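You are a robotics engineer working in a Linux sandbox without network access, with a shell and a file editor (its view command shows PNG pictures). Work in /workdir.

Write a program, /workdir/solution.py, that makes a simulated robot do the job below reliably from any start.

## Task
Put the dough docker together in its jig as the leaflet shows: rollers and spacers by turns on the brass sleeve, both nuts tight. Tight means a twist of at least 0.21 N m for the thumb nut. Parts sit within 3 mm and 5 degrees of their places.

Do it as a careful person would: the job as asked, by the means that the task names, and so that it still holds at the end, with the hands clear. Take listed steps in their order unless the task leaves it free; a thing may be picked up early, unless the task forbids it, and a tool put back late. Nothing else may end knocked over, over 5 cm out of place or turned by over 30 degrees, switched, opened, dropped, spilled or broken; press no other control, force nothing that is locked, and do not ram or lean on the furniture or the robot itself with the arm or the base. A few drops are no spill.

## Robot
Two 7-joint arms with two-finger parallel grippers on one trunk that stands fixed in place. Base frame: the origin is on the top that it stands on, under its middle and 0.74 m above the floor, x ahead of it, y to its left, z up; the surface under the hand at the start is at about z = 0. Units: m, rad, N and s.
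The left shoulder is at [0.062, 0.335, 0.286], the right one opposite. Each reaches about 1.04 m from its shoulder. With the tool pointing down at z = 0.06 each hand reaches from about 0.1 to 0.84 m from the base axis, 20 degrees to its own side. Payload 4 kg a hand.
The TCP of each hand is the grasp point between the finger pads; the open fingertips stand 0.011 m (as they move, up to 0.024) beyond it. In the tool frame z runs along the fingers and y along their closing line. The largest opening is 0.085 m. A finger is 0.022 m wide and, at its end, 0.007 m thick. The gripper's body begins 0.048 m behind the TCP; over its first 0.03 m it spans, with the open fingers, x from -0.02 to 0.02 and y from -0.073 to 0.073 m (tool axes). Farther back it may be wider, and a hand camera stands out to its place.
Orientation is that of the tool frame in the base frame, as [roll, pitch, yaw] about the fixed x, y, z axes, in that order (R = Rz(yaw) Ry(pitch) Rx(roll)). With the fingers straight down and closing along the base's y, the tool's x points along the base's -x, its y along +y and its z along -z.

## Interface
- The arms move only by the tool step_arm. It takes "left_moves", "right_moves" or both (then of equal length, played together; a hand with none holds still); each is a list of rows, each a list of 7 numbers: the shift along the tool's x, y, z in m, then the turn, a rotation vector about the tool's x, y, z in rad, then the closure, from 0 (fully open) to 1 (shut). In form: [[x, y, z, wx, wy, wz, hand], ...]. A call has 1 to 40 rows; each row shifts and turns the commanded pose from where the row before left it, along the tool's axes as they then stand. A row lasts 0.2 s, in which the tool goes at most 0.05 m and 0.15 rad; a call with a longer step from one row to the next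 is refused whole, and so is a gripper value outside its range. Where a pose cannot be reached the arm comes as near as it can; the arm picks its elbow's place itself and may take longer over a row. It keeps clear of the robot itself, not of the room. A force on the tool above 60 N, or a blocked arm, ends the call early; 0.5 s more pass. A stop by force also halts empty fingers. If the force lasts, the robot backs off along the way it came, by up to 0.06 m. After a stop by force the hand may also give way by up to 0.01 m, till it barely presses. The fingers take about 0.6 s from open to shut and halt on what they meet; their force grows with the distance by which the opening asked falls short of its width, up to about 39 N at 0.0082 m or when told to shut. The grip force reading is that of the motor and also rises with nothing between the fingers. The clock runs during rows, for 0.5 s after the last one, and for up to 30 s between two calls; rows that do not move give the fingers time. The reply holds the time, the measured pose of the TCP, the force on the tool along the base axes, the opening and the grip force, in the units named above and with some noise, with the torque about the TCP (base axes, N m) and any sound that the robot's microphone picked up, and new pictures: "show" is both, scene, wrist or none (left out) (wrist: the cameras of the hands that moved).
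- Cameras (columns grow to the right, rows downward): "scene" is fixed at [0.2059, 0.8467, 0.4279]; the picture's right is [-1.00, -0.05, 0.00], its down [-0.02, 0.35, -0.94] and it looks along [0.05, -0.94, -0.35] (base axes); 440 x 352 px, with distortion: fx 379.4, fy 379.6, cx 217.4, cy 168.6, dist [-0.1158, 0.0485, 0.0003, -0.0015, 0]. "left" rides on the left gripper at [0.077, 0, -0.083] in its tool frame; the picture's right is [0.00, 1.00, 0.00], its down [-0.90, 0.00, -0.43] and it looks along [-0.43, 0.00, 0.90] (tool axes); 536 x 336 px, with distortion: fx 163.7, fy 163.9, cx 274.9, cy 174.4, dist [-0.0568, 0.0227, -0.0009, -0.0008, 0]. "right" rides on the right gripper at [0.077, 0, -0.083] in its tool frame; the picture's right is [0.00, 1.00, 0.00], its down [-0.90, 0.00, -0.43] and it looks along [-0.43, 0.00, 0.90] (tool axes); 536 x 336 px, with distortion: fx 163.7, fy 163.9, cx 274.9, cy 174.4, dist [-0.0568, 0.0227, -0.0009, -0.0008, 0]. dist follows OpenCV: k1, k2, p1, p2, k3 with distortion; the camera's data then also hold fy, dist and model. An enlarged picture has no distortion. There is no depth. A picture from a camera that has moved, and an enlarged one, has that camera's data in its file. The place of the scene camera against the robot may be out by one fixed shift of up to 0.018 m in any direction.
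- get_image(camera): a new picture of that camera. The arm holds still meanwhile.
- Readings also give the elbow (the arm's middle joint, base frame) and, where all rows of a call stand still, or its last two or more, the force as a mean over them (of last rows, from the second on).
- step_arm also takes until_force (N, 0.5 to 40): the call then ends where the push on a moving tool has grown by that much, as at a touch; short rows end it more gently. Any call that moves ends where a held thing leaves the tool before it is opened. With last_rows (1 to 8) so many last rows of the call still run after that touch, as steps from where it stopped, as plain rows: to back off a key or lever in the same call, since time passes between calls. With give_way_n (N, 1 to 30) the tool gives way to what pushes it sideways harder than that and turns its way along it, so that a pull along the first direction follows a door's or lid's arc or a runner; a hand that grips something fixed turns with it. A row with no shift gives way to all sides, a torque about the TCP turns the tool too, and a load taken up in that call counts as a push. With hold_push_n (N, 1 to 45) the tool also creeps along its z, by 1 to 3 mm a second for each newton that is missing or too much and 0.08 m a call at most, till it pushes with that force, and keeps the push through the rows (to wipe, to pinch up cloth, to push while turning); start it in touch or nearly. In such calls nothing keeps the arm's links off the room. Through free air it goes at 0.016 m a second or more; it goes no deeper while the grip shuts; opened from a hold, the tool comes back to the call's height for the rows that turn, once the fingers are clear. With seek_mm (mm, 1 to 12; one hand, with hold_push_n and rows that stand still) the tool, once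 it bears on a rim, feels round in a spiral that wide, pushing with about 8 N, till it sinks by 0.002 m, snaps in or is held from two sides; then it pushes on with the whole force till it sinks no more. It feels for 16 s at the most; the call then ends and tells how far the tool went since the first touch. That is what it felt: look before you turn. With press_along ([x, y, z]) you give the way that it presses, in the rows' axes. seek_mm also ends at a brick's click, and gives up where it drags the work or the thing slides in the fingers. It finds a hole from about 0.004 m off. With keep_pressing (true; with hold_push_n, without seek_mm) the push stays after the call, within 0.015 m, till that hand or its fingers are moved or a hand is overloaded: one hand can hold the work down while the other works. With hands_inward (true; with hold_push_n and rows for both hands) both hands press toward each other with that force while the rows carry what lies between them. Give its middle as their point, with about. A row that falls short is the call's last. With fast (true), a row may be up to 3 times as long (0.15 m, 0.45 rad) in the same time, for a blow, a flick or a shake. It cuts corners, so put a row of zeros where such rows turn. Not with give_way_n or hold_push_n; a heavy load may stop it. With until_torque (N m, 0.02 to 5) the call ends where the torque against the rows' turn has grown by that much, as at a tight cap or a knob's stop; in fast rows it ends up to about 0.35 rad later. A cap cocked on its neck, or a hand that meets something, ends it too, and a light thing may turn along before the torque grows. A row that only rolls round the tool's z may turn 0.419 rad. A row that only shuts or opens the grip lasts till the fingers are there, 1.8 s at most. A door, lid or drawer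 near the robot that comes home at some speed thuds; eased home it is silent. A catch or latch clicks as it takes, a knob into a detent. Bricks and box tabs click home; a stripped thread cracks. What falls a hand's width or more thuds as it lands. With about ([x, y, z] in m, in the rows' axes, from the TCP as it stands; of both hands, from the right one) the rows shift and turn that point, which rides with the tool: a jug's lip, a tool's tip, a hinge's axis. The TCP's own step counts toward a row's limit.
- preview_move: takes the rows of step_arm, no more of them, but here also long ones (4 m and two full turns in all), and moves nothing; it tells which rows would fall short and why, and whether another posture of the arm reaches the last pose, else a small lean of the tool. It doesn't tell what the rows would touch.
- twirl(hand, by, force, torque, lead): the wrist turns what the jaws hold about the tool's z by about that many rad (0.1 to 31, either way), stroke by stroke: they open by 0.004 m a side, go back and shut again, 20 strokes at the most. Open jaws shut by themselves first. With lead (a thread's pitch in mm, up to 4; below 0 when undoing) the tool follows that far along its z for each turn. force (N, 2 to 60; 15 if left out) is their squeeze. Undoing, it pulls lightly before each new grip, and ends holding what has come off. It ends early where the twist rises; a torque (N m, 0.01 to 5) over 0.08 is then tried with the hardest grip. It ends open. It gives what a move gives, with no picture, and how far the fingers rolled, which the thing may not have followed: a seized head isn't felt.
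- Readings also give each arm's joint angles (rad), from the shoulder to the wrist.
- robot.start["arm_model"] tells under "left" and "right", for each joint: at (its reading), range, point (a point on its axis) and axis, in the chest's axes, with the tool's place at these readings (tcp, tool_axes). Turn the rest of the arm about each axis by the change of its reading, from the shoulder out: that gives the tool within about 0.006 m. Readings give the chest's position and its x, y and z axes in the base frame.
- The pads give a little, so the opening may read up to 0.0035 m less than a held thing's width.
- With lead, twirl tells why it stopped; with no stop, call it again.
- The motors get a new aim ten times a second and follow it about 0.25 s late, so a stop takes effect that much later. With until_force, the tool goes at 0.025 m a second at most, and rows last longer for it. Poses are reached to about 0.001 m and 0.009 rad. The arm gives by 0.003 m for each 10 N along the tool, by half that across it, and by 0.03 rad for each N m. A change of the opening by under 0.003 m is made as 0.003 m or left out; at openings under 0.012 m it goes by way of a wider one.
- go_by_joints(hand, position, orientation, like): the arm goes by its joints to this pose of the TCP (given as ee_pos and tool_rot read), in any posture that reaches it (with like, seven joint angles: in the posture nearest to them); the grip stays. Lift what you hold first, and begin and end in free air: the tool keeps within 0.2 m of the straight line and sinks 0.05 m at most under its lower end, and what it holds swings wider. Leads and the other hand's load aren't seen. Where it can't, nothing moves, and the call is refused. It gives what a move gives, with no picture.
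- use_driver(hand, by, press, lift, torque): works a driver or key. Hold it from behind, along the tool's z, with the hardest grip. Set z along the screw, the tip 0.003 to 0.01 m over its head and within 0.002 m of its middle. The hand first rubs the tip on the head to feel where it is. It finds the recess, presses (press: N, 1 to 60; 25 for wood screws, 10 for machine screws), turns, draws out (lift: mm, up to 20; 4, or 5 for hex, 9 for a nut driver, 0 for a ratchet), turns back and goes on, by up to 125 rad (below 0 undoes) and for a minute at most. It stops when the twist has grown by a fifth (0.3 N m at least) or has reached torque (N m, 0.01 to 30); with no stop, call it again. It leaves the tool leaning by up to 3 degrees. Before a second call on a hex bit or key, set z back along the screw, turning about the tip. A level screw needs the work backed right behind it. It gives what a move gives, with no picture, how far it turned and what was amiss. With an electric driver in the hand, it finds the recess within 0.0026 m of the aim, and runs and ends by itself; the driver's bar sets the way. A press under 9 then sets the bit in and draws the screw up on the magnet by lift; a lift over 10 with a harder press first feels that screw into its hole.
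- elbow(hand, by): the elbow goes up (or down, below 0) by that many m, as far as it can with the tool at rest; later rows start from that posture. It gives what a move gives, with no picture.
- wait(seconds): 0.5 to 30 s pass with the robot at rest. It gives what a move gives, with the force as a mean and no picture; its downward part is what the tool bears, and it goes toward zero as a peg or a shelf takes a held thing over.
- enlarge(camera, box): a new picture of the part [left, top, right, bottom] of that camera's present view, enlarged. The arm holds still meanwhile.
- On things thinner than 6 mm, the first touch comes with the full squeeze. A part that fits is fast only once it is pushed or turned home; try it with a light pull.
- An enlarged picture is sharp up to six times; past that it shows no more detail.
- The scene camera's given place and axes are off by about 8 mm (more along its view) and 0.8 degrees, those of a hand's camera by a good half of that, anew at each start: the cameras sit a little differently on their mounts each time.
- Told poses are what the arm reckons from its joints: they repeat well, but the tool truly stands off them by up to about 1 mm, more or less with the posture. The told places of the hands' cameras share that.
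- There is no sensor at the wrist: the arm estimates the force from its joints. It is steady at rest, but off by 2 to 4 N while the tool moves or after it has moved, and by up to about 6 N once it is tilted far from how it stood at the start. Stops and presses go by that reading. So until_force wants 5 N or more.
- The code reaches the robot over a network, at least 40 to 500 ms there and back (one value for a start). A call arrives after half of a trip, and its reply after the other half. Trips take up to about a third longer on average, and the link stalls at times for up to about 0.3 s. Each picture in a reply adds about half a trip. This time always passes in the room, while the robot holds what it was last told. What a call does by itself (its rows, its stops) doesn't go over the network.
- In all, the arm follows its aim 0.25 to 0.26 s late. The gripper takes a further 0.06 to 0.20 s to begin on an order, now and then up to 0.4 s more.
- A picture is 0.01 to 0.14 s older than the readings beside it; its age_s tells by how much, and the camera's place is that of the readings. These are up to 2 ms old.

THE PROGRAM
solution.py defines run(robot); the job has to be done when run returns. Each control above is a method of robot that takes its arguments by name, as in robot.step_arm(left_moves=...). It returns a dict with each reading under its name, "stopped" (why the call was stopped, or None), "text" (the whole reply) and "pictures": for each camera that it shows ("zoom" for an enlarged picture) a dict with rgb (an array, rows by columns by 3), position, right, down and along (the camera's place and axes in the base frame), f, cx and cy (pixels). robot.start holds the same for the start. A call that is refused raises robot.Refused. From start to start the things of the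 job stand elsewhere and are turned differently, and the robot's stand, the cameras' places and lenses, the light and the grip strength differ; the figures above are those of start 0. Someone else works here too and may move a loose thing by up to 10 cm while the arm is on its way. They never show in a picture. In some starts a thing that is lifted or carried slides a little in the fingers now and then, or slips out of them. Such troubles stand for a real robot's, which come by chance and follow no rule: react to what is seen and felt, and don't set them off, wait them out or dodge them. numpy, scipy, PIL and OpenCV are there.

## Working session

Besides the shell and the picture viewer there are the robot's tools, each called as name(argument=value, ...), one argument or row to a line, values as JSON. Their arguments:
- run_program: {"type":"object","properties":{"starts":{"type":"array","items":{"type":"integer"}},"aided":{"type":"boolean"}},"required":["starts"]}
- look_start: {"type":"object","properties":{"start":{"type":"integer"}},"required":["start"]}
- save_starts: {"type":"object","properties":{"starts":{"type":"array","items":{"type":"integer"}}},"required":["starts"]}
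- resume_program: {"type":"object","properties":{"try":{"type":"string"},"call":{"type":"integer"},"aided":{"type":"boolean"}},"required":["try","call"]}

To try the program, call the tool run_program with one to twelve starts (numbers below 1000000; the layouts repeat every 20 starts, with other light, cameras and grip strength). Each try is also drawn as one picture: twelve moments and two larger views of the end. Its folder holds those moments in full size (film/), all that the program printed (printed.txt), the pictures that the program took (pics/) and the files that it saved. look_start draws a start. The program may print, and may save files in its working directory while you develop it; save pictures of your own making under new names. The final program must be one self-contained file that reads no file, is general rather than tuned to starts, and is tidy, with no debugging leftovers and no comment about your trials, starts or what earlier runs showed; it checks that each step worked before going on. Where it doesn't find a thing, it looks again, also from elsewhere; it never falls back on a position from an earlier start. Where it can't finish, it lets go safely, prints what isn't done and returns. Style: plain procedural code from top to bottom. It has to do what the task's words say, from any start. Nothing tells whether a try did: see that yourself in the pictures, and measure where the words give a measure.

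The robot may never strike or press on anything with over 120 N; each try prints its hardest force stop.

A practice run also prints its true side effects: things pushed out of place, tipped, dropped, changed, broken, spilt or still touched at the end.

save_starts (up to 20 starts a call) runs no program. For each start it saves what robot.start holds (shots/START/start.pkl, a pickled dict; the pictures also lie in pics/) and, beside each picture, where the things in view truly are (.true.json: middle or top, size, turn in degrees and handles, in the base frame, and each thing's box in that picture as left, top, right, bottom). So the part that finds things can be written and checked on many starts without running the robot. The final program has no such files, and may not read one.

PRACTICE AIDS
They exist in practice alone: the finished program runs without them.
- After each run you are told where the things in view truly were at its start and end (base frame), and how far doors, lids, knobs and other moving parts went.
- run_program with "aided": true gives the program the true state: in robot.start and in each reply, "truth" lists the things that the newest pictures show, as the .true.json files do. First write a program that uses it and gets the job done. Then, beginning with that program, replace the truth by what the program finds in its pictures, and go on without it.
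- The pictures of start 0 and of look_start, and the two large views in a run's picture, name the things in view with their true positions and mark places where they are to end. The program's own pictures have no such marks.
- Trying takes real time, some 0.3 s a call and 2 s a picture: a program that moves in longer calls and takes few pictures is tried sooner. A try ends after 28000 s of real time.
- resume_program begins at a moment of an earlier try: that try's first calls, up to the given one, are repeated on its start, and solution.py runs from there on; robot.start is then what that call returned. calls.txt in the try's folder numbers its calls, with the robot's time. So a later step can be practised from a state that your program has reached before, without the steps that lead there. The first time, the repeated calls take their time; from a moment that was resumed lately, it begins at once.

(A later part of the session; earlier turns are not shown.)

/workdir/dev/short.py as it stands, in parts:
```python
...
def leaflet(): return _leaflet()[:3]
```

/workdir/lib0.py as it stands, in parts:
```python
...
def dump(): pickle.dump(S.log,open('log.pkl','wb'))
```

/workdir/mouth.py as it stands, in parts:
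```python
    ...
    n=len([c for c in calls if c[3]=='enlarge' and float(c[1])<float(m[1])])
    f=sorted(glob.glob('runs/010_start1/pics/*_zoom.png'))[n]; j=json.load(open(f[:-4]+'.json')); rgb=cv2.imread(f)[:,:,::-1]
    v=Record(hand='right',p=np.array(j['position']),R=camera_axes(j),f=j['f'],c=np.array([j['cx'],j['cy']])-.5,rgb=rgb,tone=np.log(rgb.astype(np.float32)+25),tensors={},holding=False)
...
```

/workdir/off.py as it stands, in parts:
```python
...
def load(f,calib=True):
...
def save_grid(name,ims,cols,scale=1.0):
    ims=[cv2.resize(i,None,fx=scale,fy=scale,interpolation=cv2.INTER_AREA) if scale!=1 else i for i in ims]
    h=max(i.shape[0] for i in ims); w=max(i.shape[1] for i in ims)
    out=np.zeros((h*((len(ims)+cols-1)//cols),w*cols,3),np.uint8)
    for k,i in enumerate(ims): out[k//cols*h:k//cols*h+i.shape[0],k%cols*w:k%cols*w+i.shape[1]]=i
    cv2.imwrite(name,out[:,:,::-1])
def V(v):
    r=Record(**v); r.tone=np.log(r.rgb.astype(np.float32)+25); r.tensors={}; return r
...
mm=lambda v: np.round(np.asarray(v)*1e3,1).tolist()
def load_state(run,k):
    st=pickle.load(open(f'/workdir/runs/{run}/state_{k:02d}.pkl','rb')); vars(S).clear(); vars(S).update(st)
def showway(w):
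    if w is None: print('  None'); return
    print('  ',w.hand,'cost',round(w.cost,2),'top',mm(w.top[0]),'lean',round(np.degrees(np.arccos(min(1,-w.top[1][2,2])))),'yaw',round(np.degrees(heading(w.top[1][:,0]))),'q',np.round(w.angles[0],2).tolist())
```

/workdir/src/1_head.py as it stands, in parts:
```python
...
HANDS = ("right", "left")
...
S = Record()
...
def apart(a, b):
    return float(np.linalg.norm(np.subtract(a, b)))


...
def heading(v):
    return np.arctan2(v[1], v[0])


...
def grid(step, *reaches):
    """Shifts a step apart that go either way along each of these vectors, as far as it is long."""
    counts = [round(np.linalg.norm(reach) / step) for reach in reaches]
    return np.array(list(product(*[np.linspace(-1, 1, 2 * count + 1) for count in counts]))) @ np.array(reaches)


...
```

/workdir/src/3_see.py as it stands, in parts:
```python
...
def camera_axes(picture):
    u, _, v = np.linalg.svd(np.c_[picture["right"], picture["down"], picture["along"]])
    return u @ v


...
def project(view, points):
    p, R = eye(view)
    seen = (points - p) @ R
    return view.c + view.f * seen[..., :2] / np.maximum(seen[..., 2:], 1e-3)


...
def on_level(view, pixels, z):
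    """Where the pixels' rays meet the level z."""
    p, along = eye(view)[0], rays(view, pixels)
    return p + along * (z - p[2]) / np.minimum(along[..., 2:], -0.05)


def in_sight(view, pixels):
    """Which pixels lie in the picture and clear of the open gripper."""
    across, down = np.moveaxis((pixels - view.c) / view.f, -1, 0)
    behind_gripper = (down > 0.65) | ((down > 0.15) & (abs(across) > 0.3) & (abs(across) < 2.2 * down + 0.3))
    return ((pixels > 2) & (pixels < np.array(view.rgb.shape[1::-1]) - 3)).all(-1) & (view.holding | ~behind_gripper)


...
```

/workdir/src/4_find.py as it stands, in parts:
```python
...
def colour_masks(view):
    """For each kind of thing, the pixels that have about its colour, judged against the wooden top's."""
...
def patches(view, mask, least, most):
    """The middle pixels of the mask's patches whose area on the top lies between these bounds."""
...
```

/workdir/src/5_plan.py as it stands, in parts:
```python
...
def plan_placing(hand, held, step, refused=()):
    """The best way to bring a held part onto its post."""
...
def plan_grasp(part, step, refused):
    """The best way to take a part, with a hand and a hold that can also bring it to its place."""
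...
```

```bash
cd /workdir && cat src/7_job.py dev/log.py mkresume.py off.py brief.sh
```

```text
# ---------------------------------------------------------------- the job

def begin(robot):
    vars(S).clear()
    S.robot, S.now = robot, dict(robot.start)
    S.arms = {hand: read_arm(hand) for hand in HANDS}
    S.aim = {hand: tool(hand) for hand in HANDS}
    S.asked = {hand: WIDEST for hand in HANDS}
    S.lenses = robot.start["pictures"]
    S.mount = {hand: tool(hand)[1].T @ camera_axes(S.lenses[hand]) for hand in HANDS}
    S.mount_error = {hand: np.zeros(6) for hand in HANDS}
    S.skew = {hand: camera_skew(hand, S.lenses[hand]) for hand in HANDS}
    S.busy, S.held, S.calibrated, S.wood = None, {}, {}, {}
    S.jig, S.room, S.stack_top = None, np.zeros((0, 4)), FRAME_TOP
    S.parts, S.bare, S.missed, S.wanted = [], [], [], set(SHAPES)


def leaflet():
    """The steps: the part, where along the frame and how high its middle ends, and how it is turned."""
    steps = [("sleeve", POST_X, (FRAME_TOP + SLEEVE_TOP) / 2, 0.0)]
    for k in range(9):
        steps.append(("spacer" if k % 2 else "roller", POST_X, FRAME_TOP + 0.01 * k + 0.005, (k % 4 == 2) * PIN_STEP / 2))
    steps += [("grip", -POST_X, (FRAME_TOP + SLEEVE_TOP) / 2, 0.0), ("plate", 0.0, (SLEEVE_TOP + PLATE_TOP) / 2, 0.0)]
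    steps += [("nut", x, PLATE_TOP + underside("nut"), 0.0) for x in (POST_X, -POST_X)]
    return [Record(kind=kind, x=x, z=z, turn=turn) for kind, x, z, turn in steps]


def forget(part):
    S.parts = [other for other in S.parts if other is not part]


def feel_down(hand, pose, guarded, force):
    """Goes down to a pose, and over the last stretch stops at a touch."""
    if move(hand, [(pose[0] + guarded * Z, pose[1])]):
        move(hand, [pose], step=0.02, until_force=force)


def grasp(way, part):
    """Goes down from above the part and grips it; tells whether it is in the fingers."""
    hand, (p, R) = way.hand, way.poses[1]
    set_fingers(hand, way.width)
    feel_down(hand, (p, R), 0.035 if part.kind in TUBES and upright(part) else 0.02, 6)
    short = tool(hand)[0] - p
    if np.linalg.norm(short) < 0.003:
        set_fingers(hand, 0.0)
        S.held[hand] = thing(part.kind, way.held.p - short[2] * R[2], way.held.R)
        if not lost(hand):
            move(hand, [(p + 0.025 * Z, R)], step=0.01)
            return True
        del S.held[hand]
        set_fingers(hand, way.width)
    move(hand, way.poses[:1])
    open_wide(hand)
    return False


def take(step):
    """Finds the step's part, looks at it from close by and grips it; returns the hand that holds it, or None."""
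    part, refused = find(step.kind), []
    glanced, examined, looks = False, None, 0
    while len(refused) < 8:
        way = plan_grasp(part, step, refused)
        if way is None:
            break
        hand, near = way.hand, way.hand == S.busy and close_by(way)
        if not (near or go_high(way)):
            refused.append(way)
            continue
        if examined != hand or not near and looks < 3:
            examined = None
            open_wide(hand)
        if not glanced:
            glanced = True
            note_parts(look_down(hand, part.p), S.wanted)
            if all(other is not part for other in S.parts):
                break
        elif not go_low(way):
            refused.append(way)
        elif examined is None:
            examined, looks = hand, looks + 1
            if looks > 8 or not examine(hand, part):
                break
        elif grasp(way, part):
            forget(part)
            return hand
        else:
            examined = None
            refused.append(way)
    forget(part)
    S.missed = [at_height(part.p, 0)]
    return None


def let_go(hand):
    """Opens the fingers a little and lifts them clear."""
    set_fingers(hand, SHAPES[S.held.pop(hand).kind].width + 0.012)
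    move(hand, [overhead(hand, S.aim[hand], S.aim[hand][0][2] + 0.045)], step=0.02)


def threaded(hand, step):
    """Whether the held part is so low that its post must be passing through it."""
    bottom = in_base(S.held[hand], tool(hand)).p[2] - underside(step.kind)
    return bottom < {"nut": POST_TOP - 0.003, "plate": SLEEVE_TOP + 0.003}.get(step.kind, SLEEVE_TOP - 0.007)


def feel_for_bore(hand):
    """Circles the held part on the rim that it has met, until it slips over it."""
    call("step_arm", **{hand + "_moves": rows_along(hand, [S.aim[hand]] * 2, 1.0)},
         hold_push_n=8, seek_mm=4, press_along=(-tool(hand)[1][2]).tolist())
    S.aim[hand] = tool(hand)


def lower_onto_post(hand, step):
    """Brings the held part down over its post; tells whether it went on."""
    for attempt in range(4):
        way = go(lambda refused: plan_placing(hand, S.held[hand], step, refused))
        if way is None or lost(hand):
            return False
        measure_in_hand(hand)
        find_posts(hand, (POST_X, -POST_X) if step.kind == "plate" else (step.x,))
        held = S.held[hand]
        clear = carrying(held, on_jig(step.x, POST_TOP + 0.018 + underside(step.kind)), way.yaw)
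        end = carrying(held, on_jig(step.x, lowest_hold(held, step) - 0.0005), way.yaw)
        if not move(hand, [clear], step=0.015) or lost(hand):
            continue
        move(hand, [end], step=0.02, until_force=8)
        if attempt and not threaded(hand, step) and not lost(hand):
            feel_for_bore(hand)
            move(hand, [(at_height(S.aim[hand][0], end[0][2]), end[1])], step=0.02, until_force=8)
        if lost(hand):
            return False
        if threaded(hand, step):
            return True
        move(hand, [(at_height(S.aim[hand][0], clear[0][2]), clear[1])], step=0.015)
    return False


def set_down(hand):
    """Stands the held part on a bare spot, to take it afresh."""
    way = go(lambda refused: plan_setting_down(hand, S.held[hand], refused))
    if way and not lost(hand):
        measure_in_hand(hand)
        p, R = carrying(S.held[hand], way.centre, way.yaw)
        feel_down(hand, (p - 0.002 * Z, R), 0.017, 5)
    S.missed = [at_height(tool(hand)[0], 0)]
    let_go(hand)


def press_down(hand, step):
    """Pushes a part that hangs on its post down with the fingertips."""
    width = 2 * SHAPES[step.kind].bore + 0.003
    lowest = max(step.z + SHAPES[step.kind].half + fingertip(width), POST_TOP - 0.042)
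    way = go(lambda refused: plan_over_post(hand, step.x, [0.2, lowest], refused))
    if way:
        set_fingers(hand, width)
        move(hand, way.poses[1:], step=0.02, until_force=12)
        move(hand, way.poses[:1])
        open_wide(hand)


def turn_nut(hand, angle, torque):
    """Turns the nut on by this angle at most; tells whether the twist rose to the torque."""
    reply = call("twirl", hand=hand, by=angle, force=15, torque=torque, lead=THREAD_PITCH_MM)
    S.aim[hand] = tool(hand)
    return "rose to the torque" in (reply["stopped"] or "")


def screw_on(hand, step, above):
    """Runs the nut that sits on its post down the thread and tightens it; tells whether it is tight."""
    home = step.z + SHAPES["nut"].half - SHAPES["nut"].depth + fingertip(SHAPES["nut"].width)
    way = go(lambda refused: plan_over_post(hand, step.x, [0.185, home + max(above, 0.0), home], refused, wrist_room=1.5))
    if way is None:
        return False
    set_fingers(hand, 0.042)
    move(hand, way.poses[1:2], until_force=6)
    for _ in range(8):
        if turn_nut(hand, 12.0, SNUG) or S.now["stopped"] or tool(hand)[0][2] < home - 0.003:
            break
    reached = [turn_nut(hand, 1.6, TIGHT) for _ in range(2)]
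    tight = any(reached) or turn_nut(hand, 1.6, SNUG)
    set_fingers(hand, 0.045)
    move(hand, [shifted(hand, 0.04 * Z)])
    return tight


def put_on(step):
    """Fetches the step's part and puts it on its post; returns the hand and how far above its place the part is."""
    for _ in range(12):
        hand = take(step)
        if hand is None:
            continue
        felt = lower_onto_post(hand, step)
        if not felt and not lost(hand):
            set_down(hand)
            continue
        dropped_at = at_height(tool(hand)[0], 0)
        let_go(hand)
        above = height_on_post(hand, step)
        if above is not None:
            return hand, above
        if felt:
            return hand, 0.007
        S.missed = [dropped_at]
    raise Stuck(f"the {step.kind} could not be brought to its post")


def do_step(step):
    """Puts the step's part on, and presses or screws it home."""
    hand, above = put_on(step)
    tight = step.kind != "nut"
    for _ in range(3):
        if tight and (above is None or above < 0.004):
            return
        if step.kind == "nut":
            tight = screw_on(hand, step, above or 0.0)
        else:
            press_down(hand, step)
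        above = height_on_post(hand, step)
    if not tight or (above or 0.0) >= 0.004:
        raise Stuck(f"the {step.kind} did not go home")


def run(robot):
    begin(robot)
    steps = leaflet()
    try:
        survey()
        while steps:
            S.wanted = {step.kind for step in steps}
            S.parts = [part for part in S.parts if part.kind in S.wanted]
            do_step(steps[0])
            if steps[0].kind in ("roller", "spacer"):
                S.stack_top = steps[0].z + SHAPES[steps[0].kind].half
            steps.pop(0)
    except (Stuck, robot.Refused) as trouble:
        print(f"Stopped: {trouble}. Not done: {', '.join(step.kind for step in steps)}.")
    for hand in HANDS:
        if hand in S.held:
            set_down(hand)
        rise(hand)
import pickle, time as _time
_LOG=open('log.txt','w')
def say(*a): print(round(S.now['clock']),*a,file=_LOG,flush=True)
def mm(v): return np.round(np.asarray(v)*1e3,1).tolist()
def plain(v): return {k:x for k,x in vars(v).items() if k not in('tone','tensors')}
def overlay(name,v,things):
    im=v.rgb[:,:,::-1].copy()
    for t in things:
        for u in project(v,outline(v,t)[0]):
            if abs(u).max()<2000: cv2.circle(im,tuple(np.round(u*16).astype(int).tolist()),12,(0,0,255),-1,cv2.LINE_AA,4)
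    cv2.imwrite(f"o_{S.now['clock']:06.1f}_{name}.jpg",im)
def wrap(name,after,before=None):
    f=globals()[name]
    def g(*a,**k):
        b=before(*a,**k) if before else None
        r=f(*a,**k); after(r,b,*a,**k); return r
    globals()[name]=g
FITS=[]; DUMP=dict(pairs=None,tiles=[],calib=[],examine=[],hand=[],post=[])
def _f(r,b,views,part,*a,**k): FITS.append((views,part)); del FITS[:-40]
wrap('fit',_f)
def _call(r,b,control,**k):
    extra=[l for l in r['text'].split('\n') if l and not l.startswith(('left','right','chest','clock','stopped','fingers rolled','strokes','stops so far'))]
    if control!='enlarge' and ((r['stopped'] and 'as much as was asked' not in r['stopped']) or extra or control=='twirl'): say('   !',control,r['stopped'],extra,mm(tool(S.busy or 'left')[0]),r.get('fingers rolled',''))
wrap('call',_call)
wrap('find_jig',lambda r,b: say('jig',mm(S.jig.p),round(np.degrees(heading(S.jig.R[:,0]))),round(FITS[-1][1].score,2)))
def _room(r,b,pairs): say('room',len(S.room)); DUMP['pairs']=[[plain(v) for v in p] for p in pairs]
wrap('map_room',_room)
def _fm(r,b,hand,views): DUMP['calib'].append([plain(v) for v in views]); say('calib',hand,mm(FITS[-1][1].p),np.round(S.mount_error[hand]*[1e3,1e3,1e3,57.3,57.3,57.3],2).tolist(),round(FITS[-1][1].score,2))
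wrap('fit_mount',_fm)
def _np(r,b,view,kinds):
    DUMP['tiles'].append(plain(view))
    if S.surveyed:
        new=[(p.kind,mm(p.p),round(p.score,2)) for p in S.parts if all(p is not o for o in b)]; gone=[(p.kind,mm(p.p)) for p in b if all(p is not o for o in S.parts)]
        if new or gone: say('  noted new',new,'gone',gone); overlay('note',view,S.parts)
wrap('note_parts',_np,lambda *a: list(S.parts))
def _sv(r,b): S.surveyed=True; DUMP['ntiles']=len(DUMP['tiles']); say('parts',*[f"{p.kind}{np.round(p.p*1e3).astype(int).tolist()}{'' if upright(p) else 'T'}:{p.score:.2f}" for p in sorted(S.parts,key=lambda p:p.kind)],'bare',len(S.bare))
wrap('survey',_sv,lambda: setattr(S,'surveyed',False))
def _ex(r,b,hand,part):
    views,seen=FITS[-1]; DUMP['examine'].append(([plain(v) for v in views],part.kind,b,seen.p,seen.R))
    say('examine',hand,part.kind,r,mm(seen.p),'moved',mm(seen.p-b),'tilt',round(np.degrees(np.arccos(min(1,abs(seen.R[2,2]))))),round(seen.score,2),'clutter',len(seen.clutter)); overlay('ex',views[0],[seen])
wrap('examine',_ex,lambda hand,part: part.p.copy())
wrap('grasp',lambda r,b,way,part: say('  grasp',r,'lean',round(np.degrees(np.arccos(min(1,-way.poses[1][1][2,2])))),'cost',round(way.cost,2),'w',opening(way.hand),S.now[way.hand+'_grip_force']))
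def _mh(r,h0,hand):
    h=S.held[hand]; v=FITS[-1][0][0]; DUMP['hand'].append((plain(v),h0.kind,h0.p,h0.R))
    say('  in hand',mm(h.p-h0.p),np.round(np.degrees(h0.R@turn_between(h0.R,h.R)),1).tolist(),'stay/slid',round(FITS[-2][1].score,2),round(FITS[-1][1].score,2),'w',opening(hand)); overlay('hand',v,[in_base(h,v.tool)])
wrap('measure_in_hand',_mh,lambda hand: S.held[hand])
wrap('find_posts',lambda r,b,hand,xs: say('  post',mm(S.jig.p-b)[:2],[round(f[1].score,2) for f in FITS[-len(xs):]]),lambda *a: S.jig.p.copy())
wrap('lower_onto_post',lambda r,b,hand,step: r or say('  NOT LOWERED','LOST' if lost(hand) else '',mm(tool(hand)[0])))
def _hp(r,b,hand,step):
    v,p=FITS[-1]; DUMP['post'].append((plain(v[0]),vars(step),S.jig.p,S.jig.R)); say('  on post',step.kind,r and mm(r),round(p.score,2)); overlay('on',v[0],[p])
wrap('height_on_post',_hp)
wrap('feel_for_bore',lambda r,b,hand: say('  SEEK from',mm(b),'to',mm(tool(hand)[0])),lambda hand: tool(hand)[0])
def _mv(r,b,hand,poses,**k):
    if k.get('until_force')==8: say('    down to',mm(in_base(S.held[hand],tool(hand)).p[2]-underside(S.held[hand].kind)),'off',mm(tool(hand)[0]-poses[-1][0])[:2],'skew',mm(S.skew[hand]))
    elif not r and not k.get('until_force'): say('   ! move short',mm(tool(hand)[0]),mm(poses[-1][0]),np.round(joints(hand),2).tolist())
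wrap('move',_mv)
def _save(step):
    st={k:v for k,v in vars(S).items() if k not in('robot','now','lenses')}; st['lenses']={h:dict({k:S.lenses[h][k] for k in('f','cx','cy','dist')},shape=S.lenses[h]['rgb'].shape) for h in HANDS}
    S.count=st['count']=getattr(S,'count',-1)+1; st['now']={k:v for k,v in S.now.items() if k not in('pictures','truth','arm_model')}
    pickle.dump(st,open(f"state_{S.count:02d}.pkl",'wb')); say('STEP',S.count,step.kind,'at',S.now['clock'])
wrap('do_step',lambda *a: None,_save)
wrap('screw_on',lambda r,b,*a: say('  screwed',r))
wrap('set_down',lambda r,b,*a: say('  SET DOWN'))
wrap('press_down',lambda r,b,*a: say('  PRESSED'))
wrap('take',lambda r,b,step: r or say('  TAKE FAILED',step.kind))
wrap('plan_grasp',lambda r,b,part,step,refused: (r is None or refused) and say('  plan',part.kind,mm(part.p),r and r.hand,'refused',len(refused)))
_run=run
def run(robot):
    t0=_time.process_time()
    try: _run(robot)
    finally:
        say('END cpu',round(_time.process_time()-t0))
        DUMP.update(skew=S.skew,mount=S.mount,err=S.mount_error,jigs={h:(j.p,j.R) for h,j in S.calibrated.items()},arms={h:vars(a) for h,a in S.arms.items()},room=S.room)
        pickle.dump(DUMP,open('dump.pkl','wb'))
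# python3 mkresume.py RUN STEP [extra dev files] -> builds solution.py that goes on from that step; prints the call number
import sys,pickle,base64,subprocess,zlib
run,k=sys.argv[1],int(sys.argv[2]); raw=open(f'runs/{run}/state_{k:02d}.pkl','rb').read(); st=pickle.loads(raw)
open('dev/resume.py','w').write('''import base64,zlib
_ST=pickle.loads(zlib.decompress(base64.b64decode("%s")))
def begin(robot):
    vars(S).update(_ST); S.robot=robot; S.count-=1
    for l in S.lenses.values(): l['rgb']=np.zeros(l['shape'])
def survey(): pass
_leaflet=leaflet
def leaflet(): return _leaflet()[%d:%s]
'''%(base64.b64encode(zlib.compress(raw)).decode(),k,__import__('os').environ.get('UPTO','')))
subprocess.run(['./build.sh','dev/log.py','dev/resume.py']+sys.argv[3:])
print([l for l in open(f'runs/{run}/calls.txt') if abs(float(l.split()[1])-st['now']['clock'])<0.45])
import glob,pickle,sys,os,time
import numpy as np, cv2
G={}
def load_src():
    t='\n\n'.join(open(f).read() for f in sorted(glob.glob('/workdir/src/*.py')))
    exec(compile(t,'src','exec'),globals())
load_src()
KINDS={'brass sleeve':'sleeve','wooden grip':'grip','pin roller':'roller','green spacer':'spacer','side plate':'plate','thumb nut':'nut'}
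def surveys(): return sorted(glob.glob('/workdir/runs/01[45]_start*/survey.pkl'),key=lambda f:f.split('start')[1])
def load(f,calib=True):
    d=pickle.load(open(f,'rb')); vars(S).clear()
    S.mount=d['mount']; S.mount_error={h:(e.copy() if calib else e*0) for h,e in d['err'].items()}
    S.jig=thing('jig',*d['jig']); S.parts=[]; S.room=np.zeros((0,4)); S.stack_top=FRAME_TOP; S.held={}; S.arms={h:Record(**a) for h,a in d['arms'].items()}; S.placed=[]; S.wood={}; S.cleared=[]
    views=[]; truth=[]
    for v in d['views']:
        r=Record(**v); r.tone=np.log(r.rgb.astype(np.float32)+25); r.tensors={}; views.append(r)
        for t in v['truth']:
            if not any(o['name']==t['name'] and o['centre']==t['centre'] for o in truth): truth.append(t)
    return views,truth
def save_grid(name,ims,cols,scale=1.0):
    ims=[cv2.resize(i,None,fx=scale,fy=scale,interpolation=cv2.INTER_AREA) if scale!=1 else i for i in ims]
    h=max(i.shape[0] for i in ims); w=max(i.shape[1] for i in ims)
    out=np.zeros((h*((len(ims)+cols-1)//cols),w*cols,3),np.uint8)
    for k,i in enumerate(ims): out[k//cols*h:k//cols*h+i.shape[0],k%cols*w:k%cols*w+i.shape[1]]=i
    cv2.imwrite(name,out[:,:,::-1])
def V(v):
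    r=Record(**v); r.tone=np.log(r.rgb.astype(np.float32)+25); r.tensors={}; return r
def load_dump(run):
    d=pickle.load(open(f'/workdir/runs/{run}/dump.pkl','rb')); vars(S).clear()
    S.mount=d['mount']; S.mount_error={h:e.copy() for h,e in d['err'].items()}
    S.calibrated={h:thing('jig',*j) for h,j in d['jigs'].items()}; S.jig=list(S.calibrated.values())[0]
    S.parts=[]; S.room=d['room']; S.stack_top=FRAME_TOP; S.held={}; S.arms={h:Record(**a) for h,a in d['arms'].items()}; S.wood={}; S.bare=[]; S.busy=None
    return d
def draw(v,things,im=None,col=(255,0,0)):
    im=v.rgb.copy() if im is None else im
    for t in things:
        pts=outline(v,t)[0] if not isinstance(t,np.ndarray) else t
        for u in project(v,pts):
            if abs(u).max()<2000: cv2.circle(im,tuple(np.round(u*16).astype(int).tolist()),12,col,-1,cv2.LINE_AA,4)
    return im
mm=lambda v: np.round(np.asarray(v)*1e3,1).tolist()
def load_state(run,k):
    st=pickle.load(open(f'/workdir/runs/{run}/state_{k:02d}.pkl','rb')); vars(S).clear(); vars(S).update(st)
def showway(w):
    if w is None: print('  None'); return
    print('  ',w.hand,'cost',round(w.cost,2),'top',mm(w.top[0]),'lean',round(np.degrees(np.arccos(min(1,-w.top[1][2,2])))),'yaw',round(np.degrees(heading(w.top[1][:,0]))),'q',np.round(w.angles[0],2).tolist())
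#!/bin/bash
# odd lines of the logs of a batch
for r in runs/$1*; do echo "== $r $(grep -c STEP $r/log.txt) steps, end $(tail -1 $r/log.txt), grip $(grep -m1 -o 'w 0.0[0-9]* [0-9.]*$' $r/log.txt)"; head -c 600 $r/printed.txt; grep -E '!|SET|PRESS|SEEK|NOT|FAIL|False|None|plan' $r/log.txt | grep -v 'twirl None' | cut -c1-${2:-130} | sed 's/the twist at the wrist rose to the torque asked for/ROSE/' | head -${3:-14}; done
```

```bash
cd /workdir && ls runs/ && ls runs/022_start75/ runs/022_start75/pics && cat runs/022_start75/calls.txt | cut -c1-150 && cat runs/022_start75/pics/004*.json
```

```text
002_start1
003_start14
004_start1
005_start1
006_start0
008_start10
008_start13
008_start5
009_start1
010_start1
011_start1
012_start1
013_start44
013_start45
013_start54
013_start55
014_start54
015_start43
015_start44
015_start45
015_start46
015_start47
015_start50
015_start53
015_start55
015_start57
016_start41
017_start41
018_start41
019_start41
020_start41
021_start64
022_start61
022_start63
022_start64
022_start65
022_start66
022_start67
022_start70
022_start73
022_start74
022_start75
022_start76
022_start77
runs/022_start75/:
calls.txt
dump.pkl
film
film.png
log.txt
pics
printed.txt
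solution.py

runs/022_start75/pics:
000_left.json
000_left.png
000_right.json
000_right.png
000_scene.json
000_scene.png
004_zoom.json
004_zoom.png
005_zoom.json
005_zoom.png
007_zoom.json
007_zoom.png
009_zoom.json
009_zoom.png
013_zoom.json
013_zoom.png
014_zoom.json
014_zoom.png
015_zoom.json
015_zoom.png
018_zoom.json
018_zoom.png
019_zoom.json
019_zoom.png
020_zoom.json
020_zoom.png
023_zoom.json
023_zoom.png
024_zoom.json
024_zoom.png
025_zoom.json
025_zoom.png
030_zoom.json
030_zoom.png
034_zoom.json
034_zoom.png
035_zoom.json
035_zoom.png
1 4.3 s go_by_joints
2 8.2 s go_by_joints
3 8.5 s enlarge
4 9.0 s enlarge
5 13.0 s go_by_joints
6 13.3 s enlarge
7 13.8 s enlarge
8 17.6 s go_by_joints
9 23.0 s go_by_joints
10 23.3 s enlarge
11 23.8 s enlarge
12 24.5 s enlarge
13 30.4 s go_by_joints
14 30.8 s enlarge
15 31.2 s enlarge
16 31.9 s enlarge
17 35.5 s go_by_joints
18 35.8 s enlarge
19 36.3 s enlarge
20 37.0 s enlarge
21 44.2 s go_by_joints
22 58.7 s go_by_joints
23 59.0 s enlarge
24 60.5 s go_by_joints
25 72.5 s go_by_joints
26 72.9 s enlarge
27 73.3 s enlarge
{"position": [0.2829, 0.1014, 0.4829], "right": [0.0006, 1.0, 0.0053], "down": [0.902, -0.0028, 0.4317], "along": [0.4317, 0.0044, -0.902], "f": 156.3, "cx": 272.0, "cy": 171.7, "age_s": 0.04}
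```

```bash
cd /workdir && cat >> off.py <<'E'
import json
from PIL import Image
def pic_view(path,hand='left'):
    j=json.load(open(path.replace('.png','.json'))); rgb=np.array(Image.open(path).convert('RGB'))
    return V(dict(hand=hand,p=np.array(j['position']),R=camera_axes(j),f=j['f'],c=np.array([j['cx'],j['cy']])-0.5,rgb=rgb,holding=False))
E
cat > t1.py <<'E'
from off import *
vars(S).clear(); S.mount_error={h:np.zeros(6) for h in HANDS}; S.wood={}
ims=[]
for n in ('004','013','018'):
    v=pic_view(f'runs/022_start75/pics/{n}_zoom.png'); m=colour_masks(v)
    tone = cv2.GaussianBlur(np.log(v.rgb.astype(np.float32) + 8), (0, 0), 0.8)
    values = np.dstack([tone[..., 1], tone[..., 0] - tone[..., 1], tone[..., 2] - tone[..., 1]])-S.wood['left']
    for q in ([.51,-.04,0.01],[.51+.08,-.04+.03,0.01],[.51-.08,-.04-.03,0.01]):
        u=np.round(project(v,np.array(q))).astype(int); print(n,u,np.round(values[u[1],u[0]],2),v.rgb[u[1],u[0]])
    im=v.rgb.copy(); im[m['jig']]=(255,0,0); im[m['plate']]=(255,0,255); im[m['board']]=(0,0,255)
    ims+= [v.rgb,im]
save_grid('m.png',ims[:4],2)
E
python3 t1.py
```

```text
004 [229 172] [-0.18 -0.31  0.43] [71 78 79]
004 [240 192] [-0.9  -0.35  0.49] [27 32 35]
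004 [216 149] [-1.01 -0.32  0.47] [26 29 31]
013 [349 171] [ 0.5  -0.35  0.49] [166 186 201]
013 [353 191] [-0.67 -0.32  0.49] [43 47 53]
013 [345 148] [-0.84 -0.34  0.5 ] [39 43 49]
018 [271 116] [-0.07 -0.32  0.46] [ 92 100 104]
018 [281 143] [-0.82 -0.34  0.49] [38 43 46]
018 [260  84] [-0.97 -0.29  0.52] [34 36 41]
```

View /workdir/m.png

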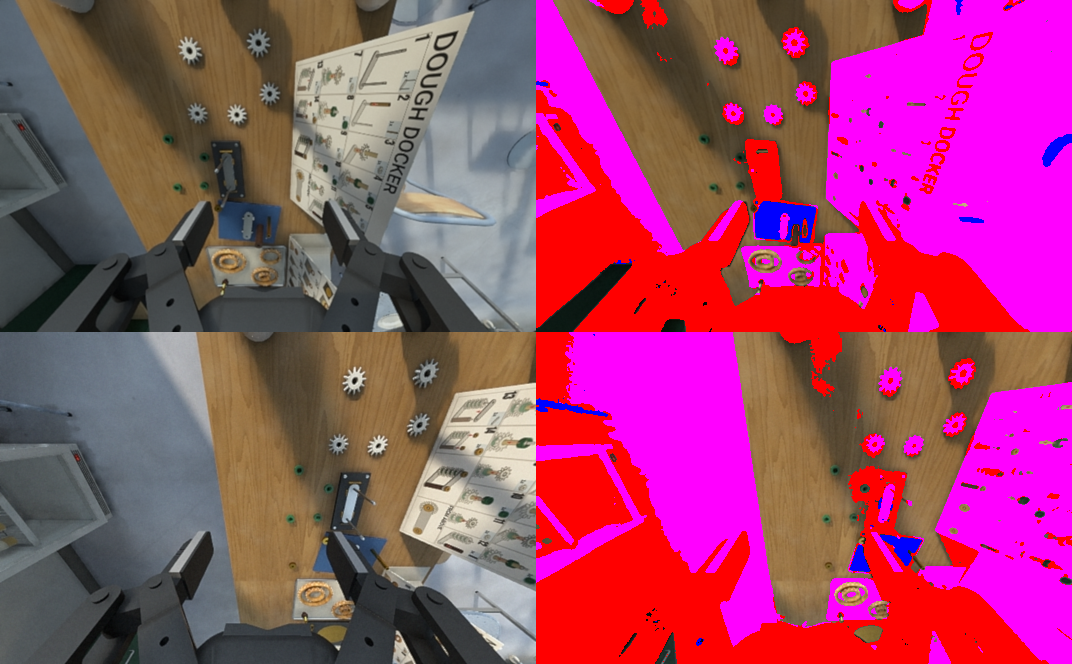

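```bash
cd /workdir && python3 - <<'E'
import json,glob
for n in (0,1,4,14,15):
    seen={}
    for f in glob.glob(f'shots/{n}/pics/*.true.json'):
        d=json.load(open(f))
        for t in (d if isinstance(d,list) else d.get('things',d)):
            if isinstance(t,dict): seen[t['name']]=t
    print(n,[(k,t.get('centre'),t.get('size'),t.get('turn')) for k,t in seen.items() if 'board' in k or 'jig' in k])
E
cat > t1.py <<'E'
from off import *
def cands(v,opened):
    m=colour_masks(v); out=[]
    for mask in (m['jig'],m['jig']|m['plate']):
        for k in opened:
            out+=patches(v,cv2.morphologyEx(mask.astype(np.uint8),cv2.MORPH_OPEN,np.ones((k,k))),0.012,0.032)
    return [on_level(v,p,0.01) for p in out]
for run in sorted(glob.glob('runs/02[0-2]_*')+glob.glob('runs/016*')):
    if not os.path.exists(run+'/dump.pkl'): continue
    d=pickle.load(open(run+'/dump.pkl','rb'))
    jig=list(d['jigs'].values())[0][0] if d['jigs'] else np.array([.51,-.04,0])
    vars(S).clear(); S.mount_error={h:np.zeros(6) for h in HANDS}
    res=[]
    for f in sorted(glob.glob(run+'/pics/*_zoom.png'))[:22]:
        S.wood={}
        v=pic_view(f)
        if v.f>185 or not in_sight(v,project(v,jig+grid(.05,.1*X,.1*Y))).all() or apart(v.p[:2],jig[:2])>.35: continue
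        r=''
        for op in ((1,),(5,),(9,),(1,7)):
            c=cands(v,op); r+=('Y' if any(apart(p[:2],jig[:2])<0.02 for p in c) else '-')
        res.append(r+str(len(c)))
    print(run,res)
E
python3 t1.py
```

```text
0 [('blue parts board', [0.323, -0.35, 0.015], [0.2, 0.24, 0.03], None)]
1 [('blue parts board', [0.389, -0.355, 0.015], [0.2, 0.24, 0.03], None)]
4 []
14 []
15 []
runs/016_start41 ['YYYY3', '-YYY2', 'YY-Y5', 'YY-Y7', 'YYYY4', 'YYYY4']
runs/021_start64 ['YYYY7', 'YYYY7', 'YYYY6', 'YY-Y3', 'YYYY4']
runs/022_start61 ['-YYY3', 'YY-Y4', 'YYYY7', 'YYYY5', 'YY-Y6', 'YY-Y8', 'YYYY5', 'YYYY6']
runs/022_start63 ['YYYY4', '-YYY4', '-YYY4', 'YY-Y10', 'YY-Y10', 'YYYY4', 'YYYY5']
runs/022_start64 ['YYYY6', 'YYYY7', 'YYYY6', 'YY-Y3', '-YYY3']
runs/022_start65 ['YYYY8', '-YYY2', '-YYY3', 'YYYY10', 'YYYY8', 'YYYY4', 'YYYY4']
runs/022_start66 ['-YYY3', 'YY-Y3', 'YYYY6', 'YYYY4', 'YY-Y9', 'YY-Y8', '-YYY2', '-YYY4']
runs/022_start67 ['-YYY3', 'YYYY4', 'YYYY6', 'YYYY4', 'YY-Y8', 'YY-Y5', 'YYYY5', 'YYYY6', '-YYY3']
runs/022_start70 ['YYYY4', '-YYY2', '-YYY2', 'YYYY9', 'YYYY10', 'YYYY4', 'YYYY4']
runs/022_start73 ['-YYY2', 'YY-Y4', 'YYYY7', 'YYYY4', 'YY-Y9', 'YY-Y9', 'YYYY6', 'YYYY7', '-YYY3']
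runs/022_start74 ['YYYY5', 'YYYY6', 'YY-Y5', 'YY-Y7', 'YYYY5', '-YYY6']
runs/022_start75 ['----5', '-YYY6']
runs/022_start76 ['-Y-Y4', 'YYYY5', 'YYYY6', 'YYYY4', 'YY-Y9', 'YY-Y5', 'YYYY5', 'YY-Y4']
runs/022_start77 ['YYYY5', '-YYY3', '-YYY3', 'YYYY10', 'YYYY9', 'YYYY4', 'YYYY4', 'YYYY7', '-YYY5']
```

```bash
cd /workdir && cat > t1.py <<'E'
from off import *
vars(S).clear(); S.mount_error={h:np.zeros(6) for h in HANDS}; S.wood={}
for n in ('004','013','018'):
    v=pic_view(f'runs/022_start75/pics/{n}_zoom.png'); m=colour_masks(v)
    mask=cv2.morphologyEx(m['jig'].astype(np.uint8),cv2.MORPH_OPEN,np.ones((5,5)))
    for contour in cv2.findContours(mask, cv2.RETR_LIST, cv2.CHAIN_APPROX_NONE)[0]:
        if len(contour) > 12 and cv2.contourArea(contour, True) < 0:
            rim = cv2.convexHull(contour)[:, 0].astype(float)
            area = cv2.contourArea(on_level(v, rim, 0.005)[:, :2].astype(np.float32))
            c=on_level(v,np.array(cv2.minAreaRect(contour)[0]),0.01)
            if apart(c[:2],[.51,-.04])<.15: print(n,mm(c),area)
    print('board',[mm(on_level(v,p,0.008)) for p in patches(v,m['board'],0.015,0.06)])
E
python3 t1.py; grep -o '"name": "[^"]*jig[^}]*' shots/15/pics/*.true.json | head -3;  grep -o '"name": "[^"]*jig[^}]*' runs/022_start75/pics/* | head -3
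```

```text
004 [504.2, -43.5, 10.0] 0.023073037195853914
board [[732.3, 9.7, 8.0]]
board []
018 [504.1, -49.8, 10.0] 0.023946026369705997
board [[733.3, 10.3, 8.0]]
```

```bash
cd /workdir && for r in runs/022*; do echo "== $r"; grep -E -B3 -A7 'left the tool|LOST' $r/log.txt | grep -vE 'in hand|  post|down to' | cut -c1-170 | head -42; done | head -150
```

```text
== runs/022_start61
673 STEP 12 nut at 673.4
689 examine right nut True [159.5, -129.2, 9.0] moved [-0.2, 1.0, -3.6] tilt 0 0.77 clutter 0
700   grasp True lean 10 cost 1.06 w 0.0292 28.0
701    ! step_arm stopped in row 5 (right hand): the held thing left the tool; the commanded pose is now the measured one ['heard: thud'] [159.7, -126.7, 175.1] 
701    ! move short [159.7, -126.7, 175.1] [160.1, -126.8, 330.0] [2.3, 0.39, 1.5, 2.25, -0.35, 1.05, -2.4]
714   NOT LOWERED LOST [334.5, -30.5, 174.2]
725   on post nut None 0.16
737 examine right nut True [321.3, -426.5, 17.0] moved [1.5, -0.2, 3.3] tilt 0 0.8 clutter 519
747   grasp True lean 0 cost 0.52 w 0.0292 27.5
765   on post nut 7.1 0.69
--
1092 examine left nut True [74.4, -95.2, 5.9] moved [0.8, -2.0, -13.8] tilt 0 0.63 clutter 21
1100 examine left nut True [74.2, -95.6, 7.3] moved [-0.1, -0.4, 1.4] tilt 9 0.65 clutter 20
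1110   grasp True lean 9 cost 0.71 w 0.0292 28.0
1116    ! go_by_joints stopped (left hand): the held thing left the tool; the commanded pose is now the measured one ['heard: thud'] [252.9, -142.6, 336.8] 
1116   NOT LOWERED LOST [252.9, -142.6, 336.8]
1128   on post nut None 0.22
1142   noted new [('nut', [264.3, -192.6, 11.2], 0.81)] gone []
1150 examine left nut True [265.5, -193.9, 5.0] moved [1.2, -1.2, -6.1] tilt 0 0.71 clutter 92
1160    ! step_arm stopped in row 4 (left hand): the held thing left the tool; the commanded pose is now the measured one [] [265.6, -193.1, 50.2] 
1160    ! move short [265.6, -193.1, 50.2] [265.5, -193.9, 50.8] [1.18, 0.86, -0.02, 1.4, 0.02, 0.88, 1.92]
1160   grasp True lean 0 cost 0.2 w 0.0 21.5
1167   NOT LOWERED LOST [391.1, -152.4, 173.3]
1177   on post nut None 0.19
1188   noted new [('nut', [382.7, -384.1, 20.9], 0.58), ('nut', [378.6, -316.4, 21.5], 0.65), ('nut', [266.4, -194.0, 10.1], 0.81)] gone []
1195 examine left nut True [265.3, -194.3, 6.4] moved [-1.1, -0.2, -3.7] tilt 0 0.73 clutter 91
1206   grasp True lean 0 cost 0.18 w 0.0296 27.8
== runs/022_start63
== runs/022_start64
== runs/022_start65
== runs/022_start66
== runs/022_start67
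858   noted new [('spacer', [19.0, -190.5, 6.2], 0.93)] gone []
880 examine left spacer True [19.4, -190.9, 5.0] moved [0.4, -0.4, -1.2] tilt 0 0.91 clutter 0
890   grasp True lean 10 cost 0.65 w 0.0281 42.8
895    ! go_by_joints stopped (left hand): the held thing left the tool; the commanded pose is now the measured one ['heard: thud'] [227.6, -137.2, 331.2] 
895   NOT LOWERED LOST [227.6, -137.2, 331.2]
898    ! move short [220.3, -139.4, 375.3] [227.6, -137.2, 376.2] [1.11, 0.39, -0.04, 1.17, -0.15, 1.52, 1.16]
908   on post spacer None 0.14
920   noted new [('spacer', [251.3, -173.0, 6.0], 0.9)] gone []
928 examine left spacer True [251.1, -173.2, 5.0] moved [-0.3, -0.1, -1.0] tilt 0 0.91 clutter 24
938   grasp True lean 0 cost 0.18 w 0.0267 42.9
== runs/022_start70
== runs/022_start73
361 STEP 5 roller at 360.9
372 examine left roller True [119.0, -26.3, 5.0] moved [-0.4, 0.1, -3.5] tilt 0 0.87 clutter 29
381   grasp True lean 0 cost 0.32 w 0.0547 25.3
386    ! go_by_joints stopped (left hand): the held thing left the tool; the commanded pose is now the measured one ['heard: thud'] [313.3, -43.6, 333.3] 
386   NOT LOWERED LOST [313.3, -43.6, 333.3]
390    ! move short [308.8, -45.8, 379.1] [313.3, -43.6, 378.3] [0.97, 0.34, -0.01, 1.22, 0.0, 1.59, 1.4]
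403   on post roller None 0.21
423 examine right roller True [197.1, 171.8, 5.0] moved [1.0, 1.1, -3.5] tilt 0 0.87 clutter 0
432   grasp True lean 0 cost 0.13 w 0.0547 26.3
--
709 STEP 11 plate at 708.8
722 examine right plate True [368.9, -345.2, 20.5] moved [-1.8, 0.3, -0.1] tilt 0 0.87 clutter 667
732   grasp True lean 0 cost 0.4 w 0.032 25.9
733    ! step_arm stopped in row 3 (right hand): the held thing left the tool; the commanded pose is now the measured one [] [369.1, -345.7, 146.3] 
733    ! move short [369.1, -345.7, 146.3] [368.7, -345.1, 330.0] [0.18, 0.25, 0.29, 2.19, -0.11, 0.71, -1.38]
742   NOT LOWERED LOST [391.0, -111.1, 164.7]
752   on post plate None 0.24
766   noted new [('plate', [373.7, -334.2, 21.2], 0.54)] gone []
776 examine right plate True [372.9, -346.0, 20.5] moved [-0.3, 0.1, -0.3] tilt 0 0.91 clutter 675
785   grasp True lean 0 cost 0.35 w 0.032 25.8
== runs/022_start74
== runs/022_start75
== runs/022_start76
644   on post grip 1.1 0.73
644 STEP 11 plate at 643.9
655 examine right plate True [393.8, -336.7, 20.5] moved [0.4, -0.0, -0.7] tilt 0 0.9 clutter 669
666    ! step_arm stopped in row 4 (right hand): the held thing left the tool; the commanded pose is now the measured one [] [394.0, -336.1, 63.6] 
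666    ! move short [394.0, -336.1, 63.6] [393.8, -336.7, 64.1] [-0.02, 0.49, 0.0, 2.2, -0.01, 0.45, -1.4]
666   grasp True lean 0 cost 0.25 w 0.0136 2.2
674   NOT LOWERED LOST [391.6, -110.7, 164.5]
684   on post plate None 0.28
698   noted new [('plate', [393.5, -336.5, 22.1], 0.9)] gone []
708 examine right plate True [393.2, -337.1, 20.5] moved [-0.2, -0.6, -1.6] tilt 0 0.88 clutter 675
718   grasp True lean 0 cost 0.26 w 0.032 41.2
== runs/022_start77
```

```bash
cd /workdir && sed -n '/STEP 9/,$p' runs/022_start64/log.txt | cut -c1-200 | head -30; cat > t1.py <<'E'
from off import *
load_state('022_start64',9)
print({h:(mm(a.shoulder),a.senses,np.round(a.limits,2).tolist()) for h,a in S.arms.items()})
print(mm(S.jig.p),np.degrees(heading(S.jig.R[:,0])),[(p.kind,mm(p.p)) for p in S.parts],S.busy,list(S.calibrated))
step=leaflet()[9]
part=[p for p in S.parts if p.kind=='roller'][0]
w=plan_grasp(part,step,[]); showway(w); print(np.round(w.angles,2))
S.now[w.hand+'_joint angles']=w.angles[0]
w2=plan_placing(w.hand,w.held,step); showway(w2)
E
python3 t1.py; awk '$2>600 && $2<760' runs/022_start64/calls.txt | tr '\n' ';' | cut -c1-1500
```

```text
554 STEP 9 roller at 553.7
578 examine right roller True [-61.8, -75.9, 5.0] moved [-4.1, -1.8, -4.9] tilt 0 0.87 clutter 74
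586 examine right roller True [-61.6, -75.8, 5.0] moved [0.2, 0.1, -0.0] tilt 0 0.88 clutter 60
594 examine right roller True [-61.7, -75.7, 5.0] moved [-0.2, 0.0, 0.0] tilt 0 0.88 clutter 54
608   grasp True lean 6 cost 4.06 w 0.0549 25.6
610   NOT LOWERED  [-62.1, -77.1, 330.7]
616    ! step_arm None ['heard: thud'] [-61.9, -77.0, 330.6] 
617   SET DOWN
645   noted new [('nut', [599.6, 329.9, 19.9], 0.73)] gone []
683   noted new [('roller', [-47.7, -333.5, 6.7], 0.78)] gone []
683   plan roller [-47.7, -333.5, 6.7] None refused 0
683   TAKE FAILED roller
697   noted new [('roller', [-46.4, -334.3, 5.7], 0.82)] gone []
697   plan roller [-46.4, -334.3, 5.7] None refused 0
697   TAKE FAILED roller
699   noted new [('roller', [-46.5, -334.3, 6.0], 0.8)] gone []
699   plan roller [-46.5, -334.3, 6.0] None refused 0
699   TAKE FAILED roller
700   noted new [('roller', [-46.5, -334.3, 5.9], 0.81)] gone []
700   plan roller [-46.5, -334.3, 5.9] None refused 0
700   TAKE FAILED roller
702   noted new [('roller', [-46.5, -334.4, 6.0], 0.81)] gone []
702   plan roller [-46.5, -334.4, 6.0] None refused 0
702   TAKE FAILED roller
704   noted new [('roller', [-46.5, -334.3, 6.0], 0.81)] gone []
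704   plan roller [-46.5, -334.3, 6.0] None refused 0
704   TAKE FAILED roller
705   noted new [('roller', [-46.5, -334.4, 6.0], 0.81)] gone []
705   plan roller [-46.5, -334.4, 6.0] None refused 0
705   TAKE FAILED roller
{'right': ([60.0, -330.0, 285.6], array([ 1.,  1., -1.,  1., -1.,  1., -1.]), [[-3.05, 3.05], [-2.2, 2.2], [-3.05, 3.05], [0.03, 2.53], [-3.05, 3.05], [-2.04, 2.04], [-3.05, 3.05]]), 'left': ([60.0, 330.0, 285.6], array([-1.,  1.,  1.,  1.,  1.,  1.,  1.]), [[-3.05, 3.05], [-2.2, 2.2], [-3.05, 3.05], [0.03, 2.53], [-3.05, 3.05], [-2.04, 2.04], [-3.05, 3.05]])}
[248.5, 120.8, 0.0] -135.12512449110793 [('nut', [509.6, 147.0, 11.0]), ('nut', [596.0, 213.3, 9.8]), ('plate', [402.1, 312.0, 20.4]), ('grip', [388.6, 83.5, 45.8]), ('roller', [-57.6, -74.1, 9.9])] left ['left', 'right']
   right cost 4.71 top [-57.9, -75.2, 330.0] lean 6 yaw -102 q [-2.62, -0.46, 1.04, 1.9, 0.49, 1.47, 1.78]
[[-2.62 -0.46  1.04  1.9   0.49  1.47  1.78]
 [ 1.18  0.66 -1.29  2.42  1.12  0.82  1.19]
 [ 1.36  0.81 -1.06  2.48  1.47  0.77  0.89]]
   right cost 1.03 top [253.3, 81.9, 330.0] lean 6 yaw 180 q [1.2, 0.32, -0.0, 1.4, 0.1, 1.38, 1.92]
377 601.3 s step_arm;378 602.6 s step_arm;379 604.3 s step_arm;380 606.1 s step_arm;381 607.6 s step_arm;382 610.5 s step_arm;383 615.5 s step_arm;384 617.0 s step_arm;385 620.8 s go_by_joints;386 622.5 s step_arm;387 622.7 s enlarge;388 629.1 s go_by_joints;389 635.9 s go_by_joints;390 637.6 s step_arm;391 637.9 s enlarge;392 640.9 s go_by_joints;393 641.1 s enlarge;394 644.6 s go_by_joints;395 644.8 s enlarge;396 648.4 s go_by_joints;397 648.6 s enlarge;398 657.3 s go_by_joints;399 657.5 s enlarge;400 672.5 s go_by_joints;401 682.9 s go_by_joints;402 683.1 s enlarge;403 696.9 s go_by_joints;404 697.1 s enlarge;405 698.6 s go_by_joints;406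 698.8 s enlarge;407 700.1 s go_by_joints;408 700.4 s enlarge;409 701.8 s go_by_joints;410 702.0 s enlarge;411 703.5 s go_by_joints;412 703.7 s enlarge;413 705.2 s go_by_joints;414 705.4 s enlarge;415 707.0 s go_by_joints;416 707.2 s enlarge;417 708.6 s go_by_joints;418 708.8 s enlarge;419 710.2 s go_by_joints;420 710.4 s enlarge;421 711.9 s go_by_joints;422 712.1 s enlarge;
```

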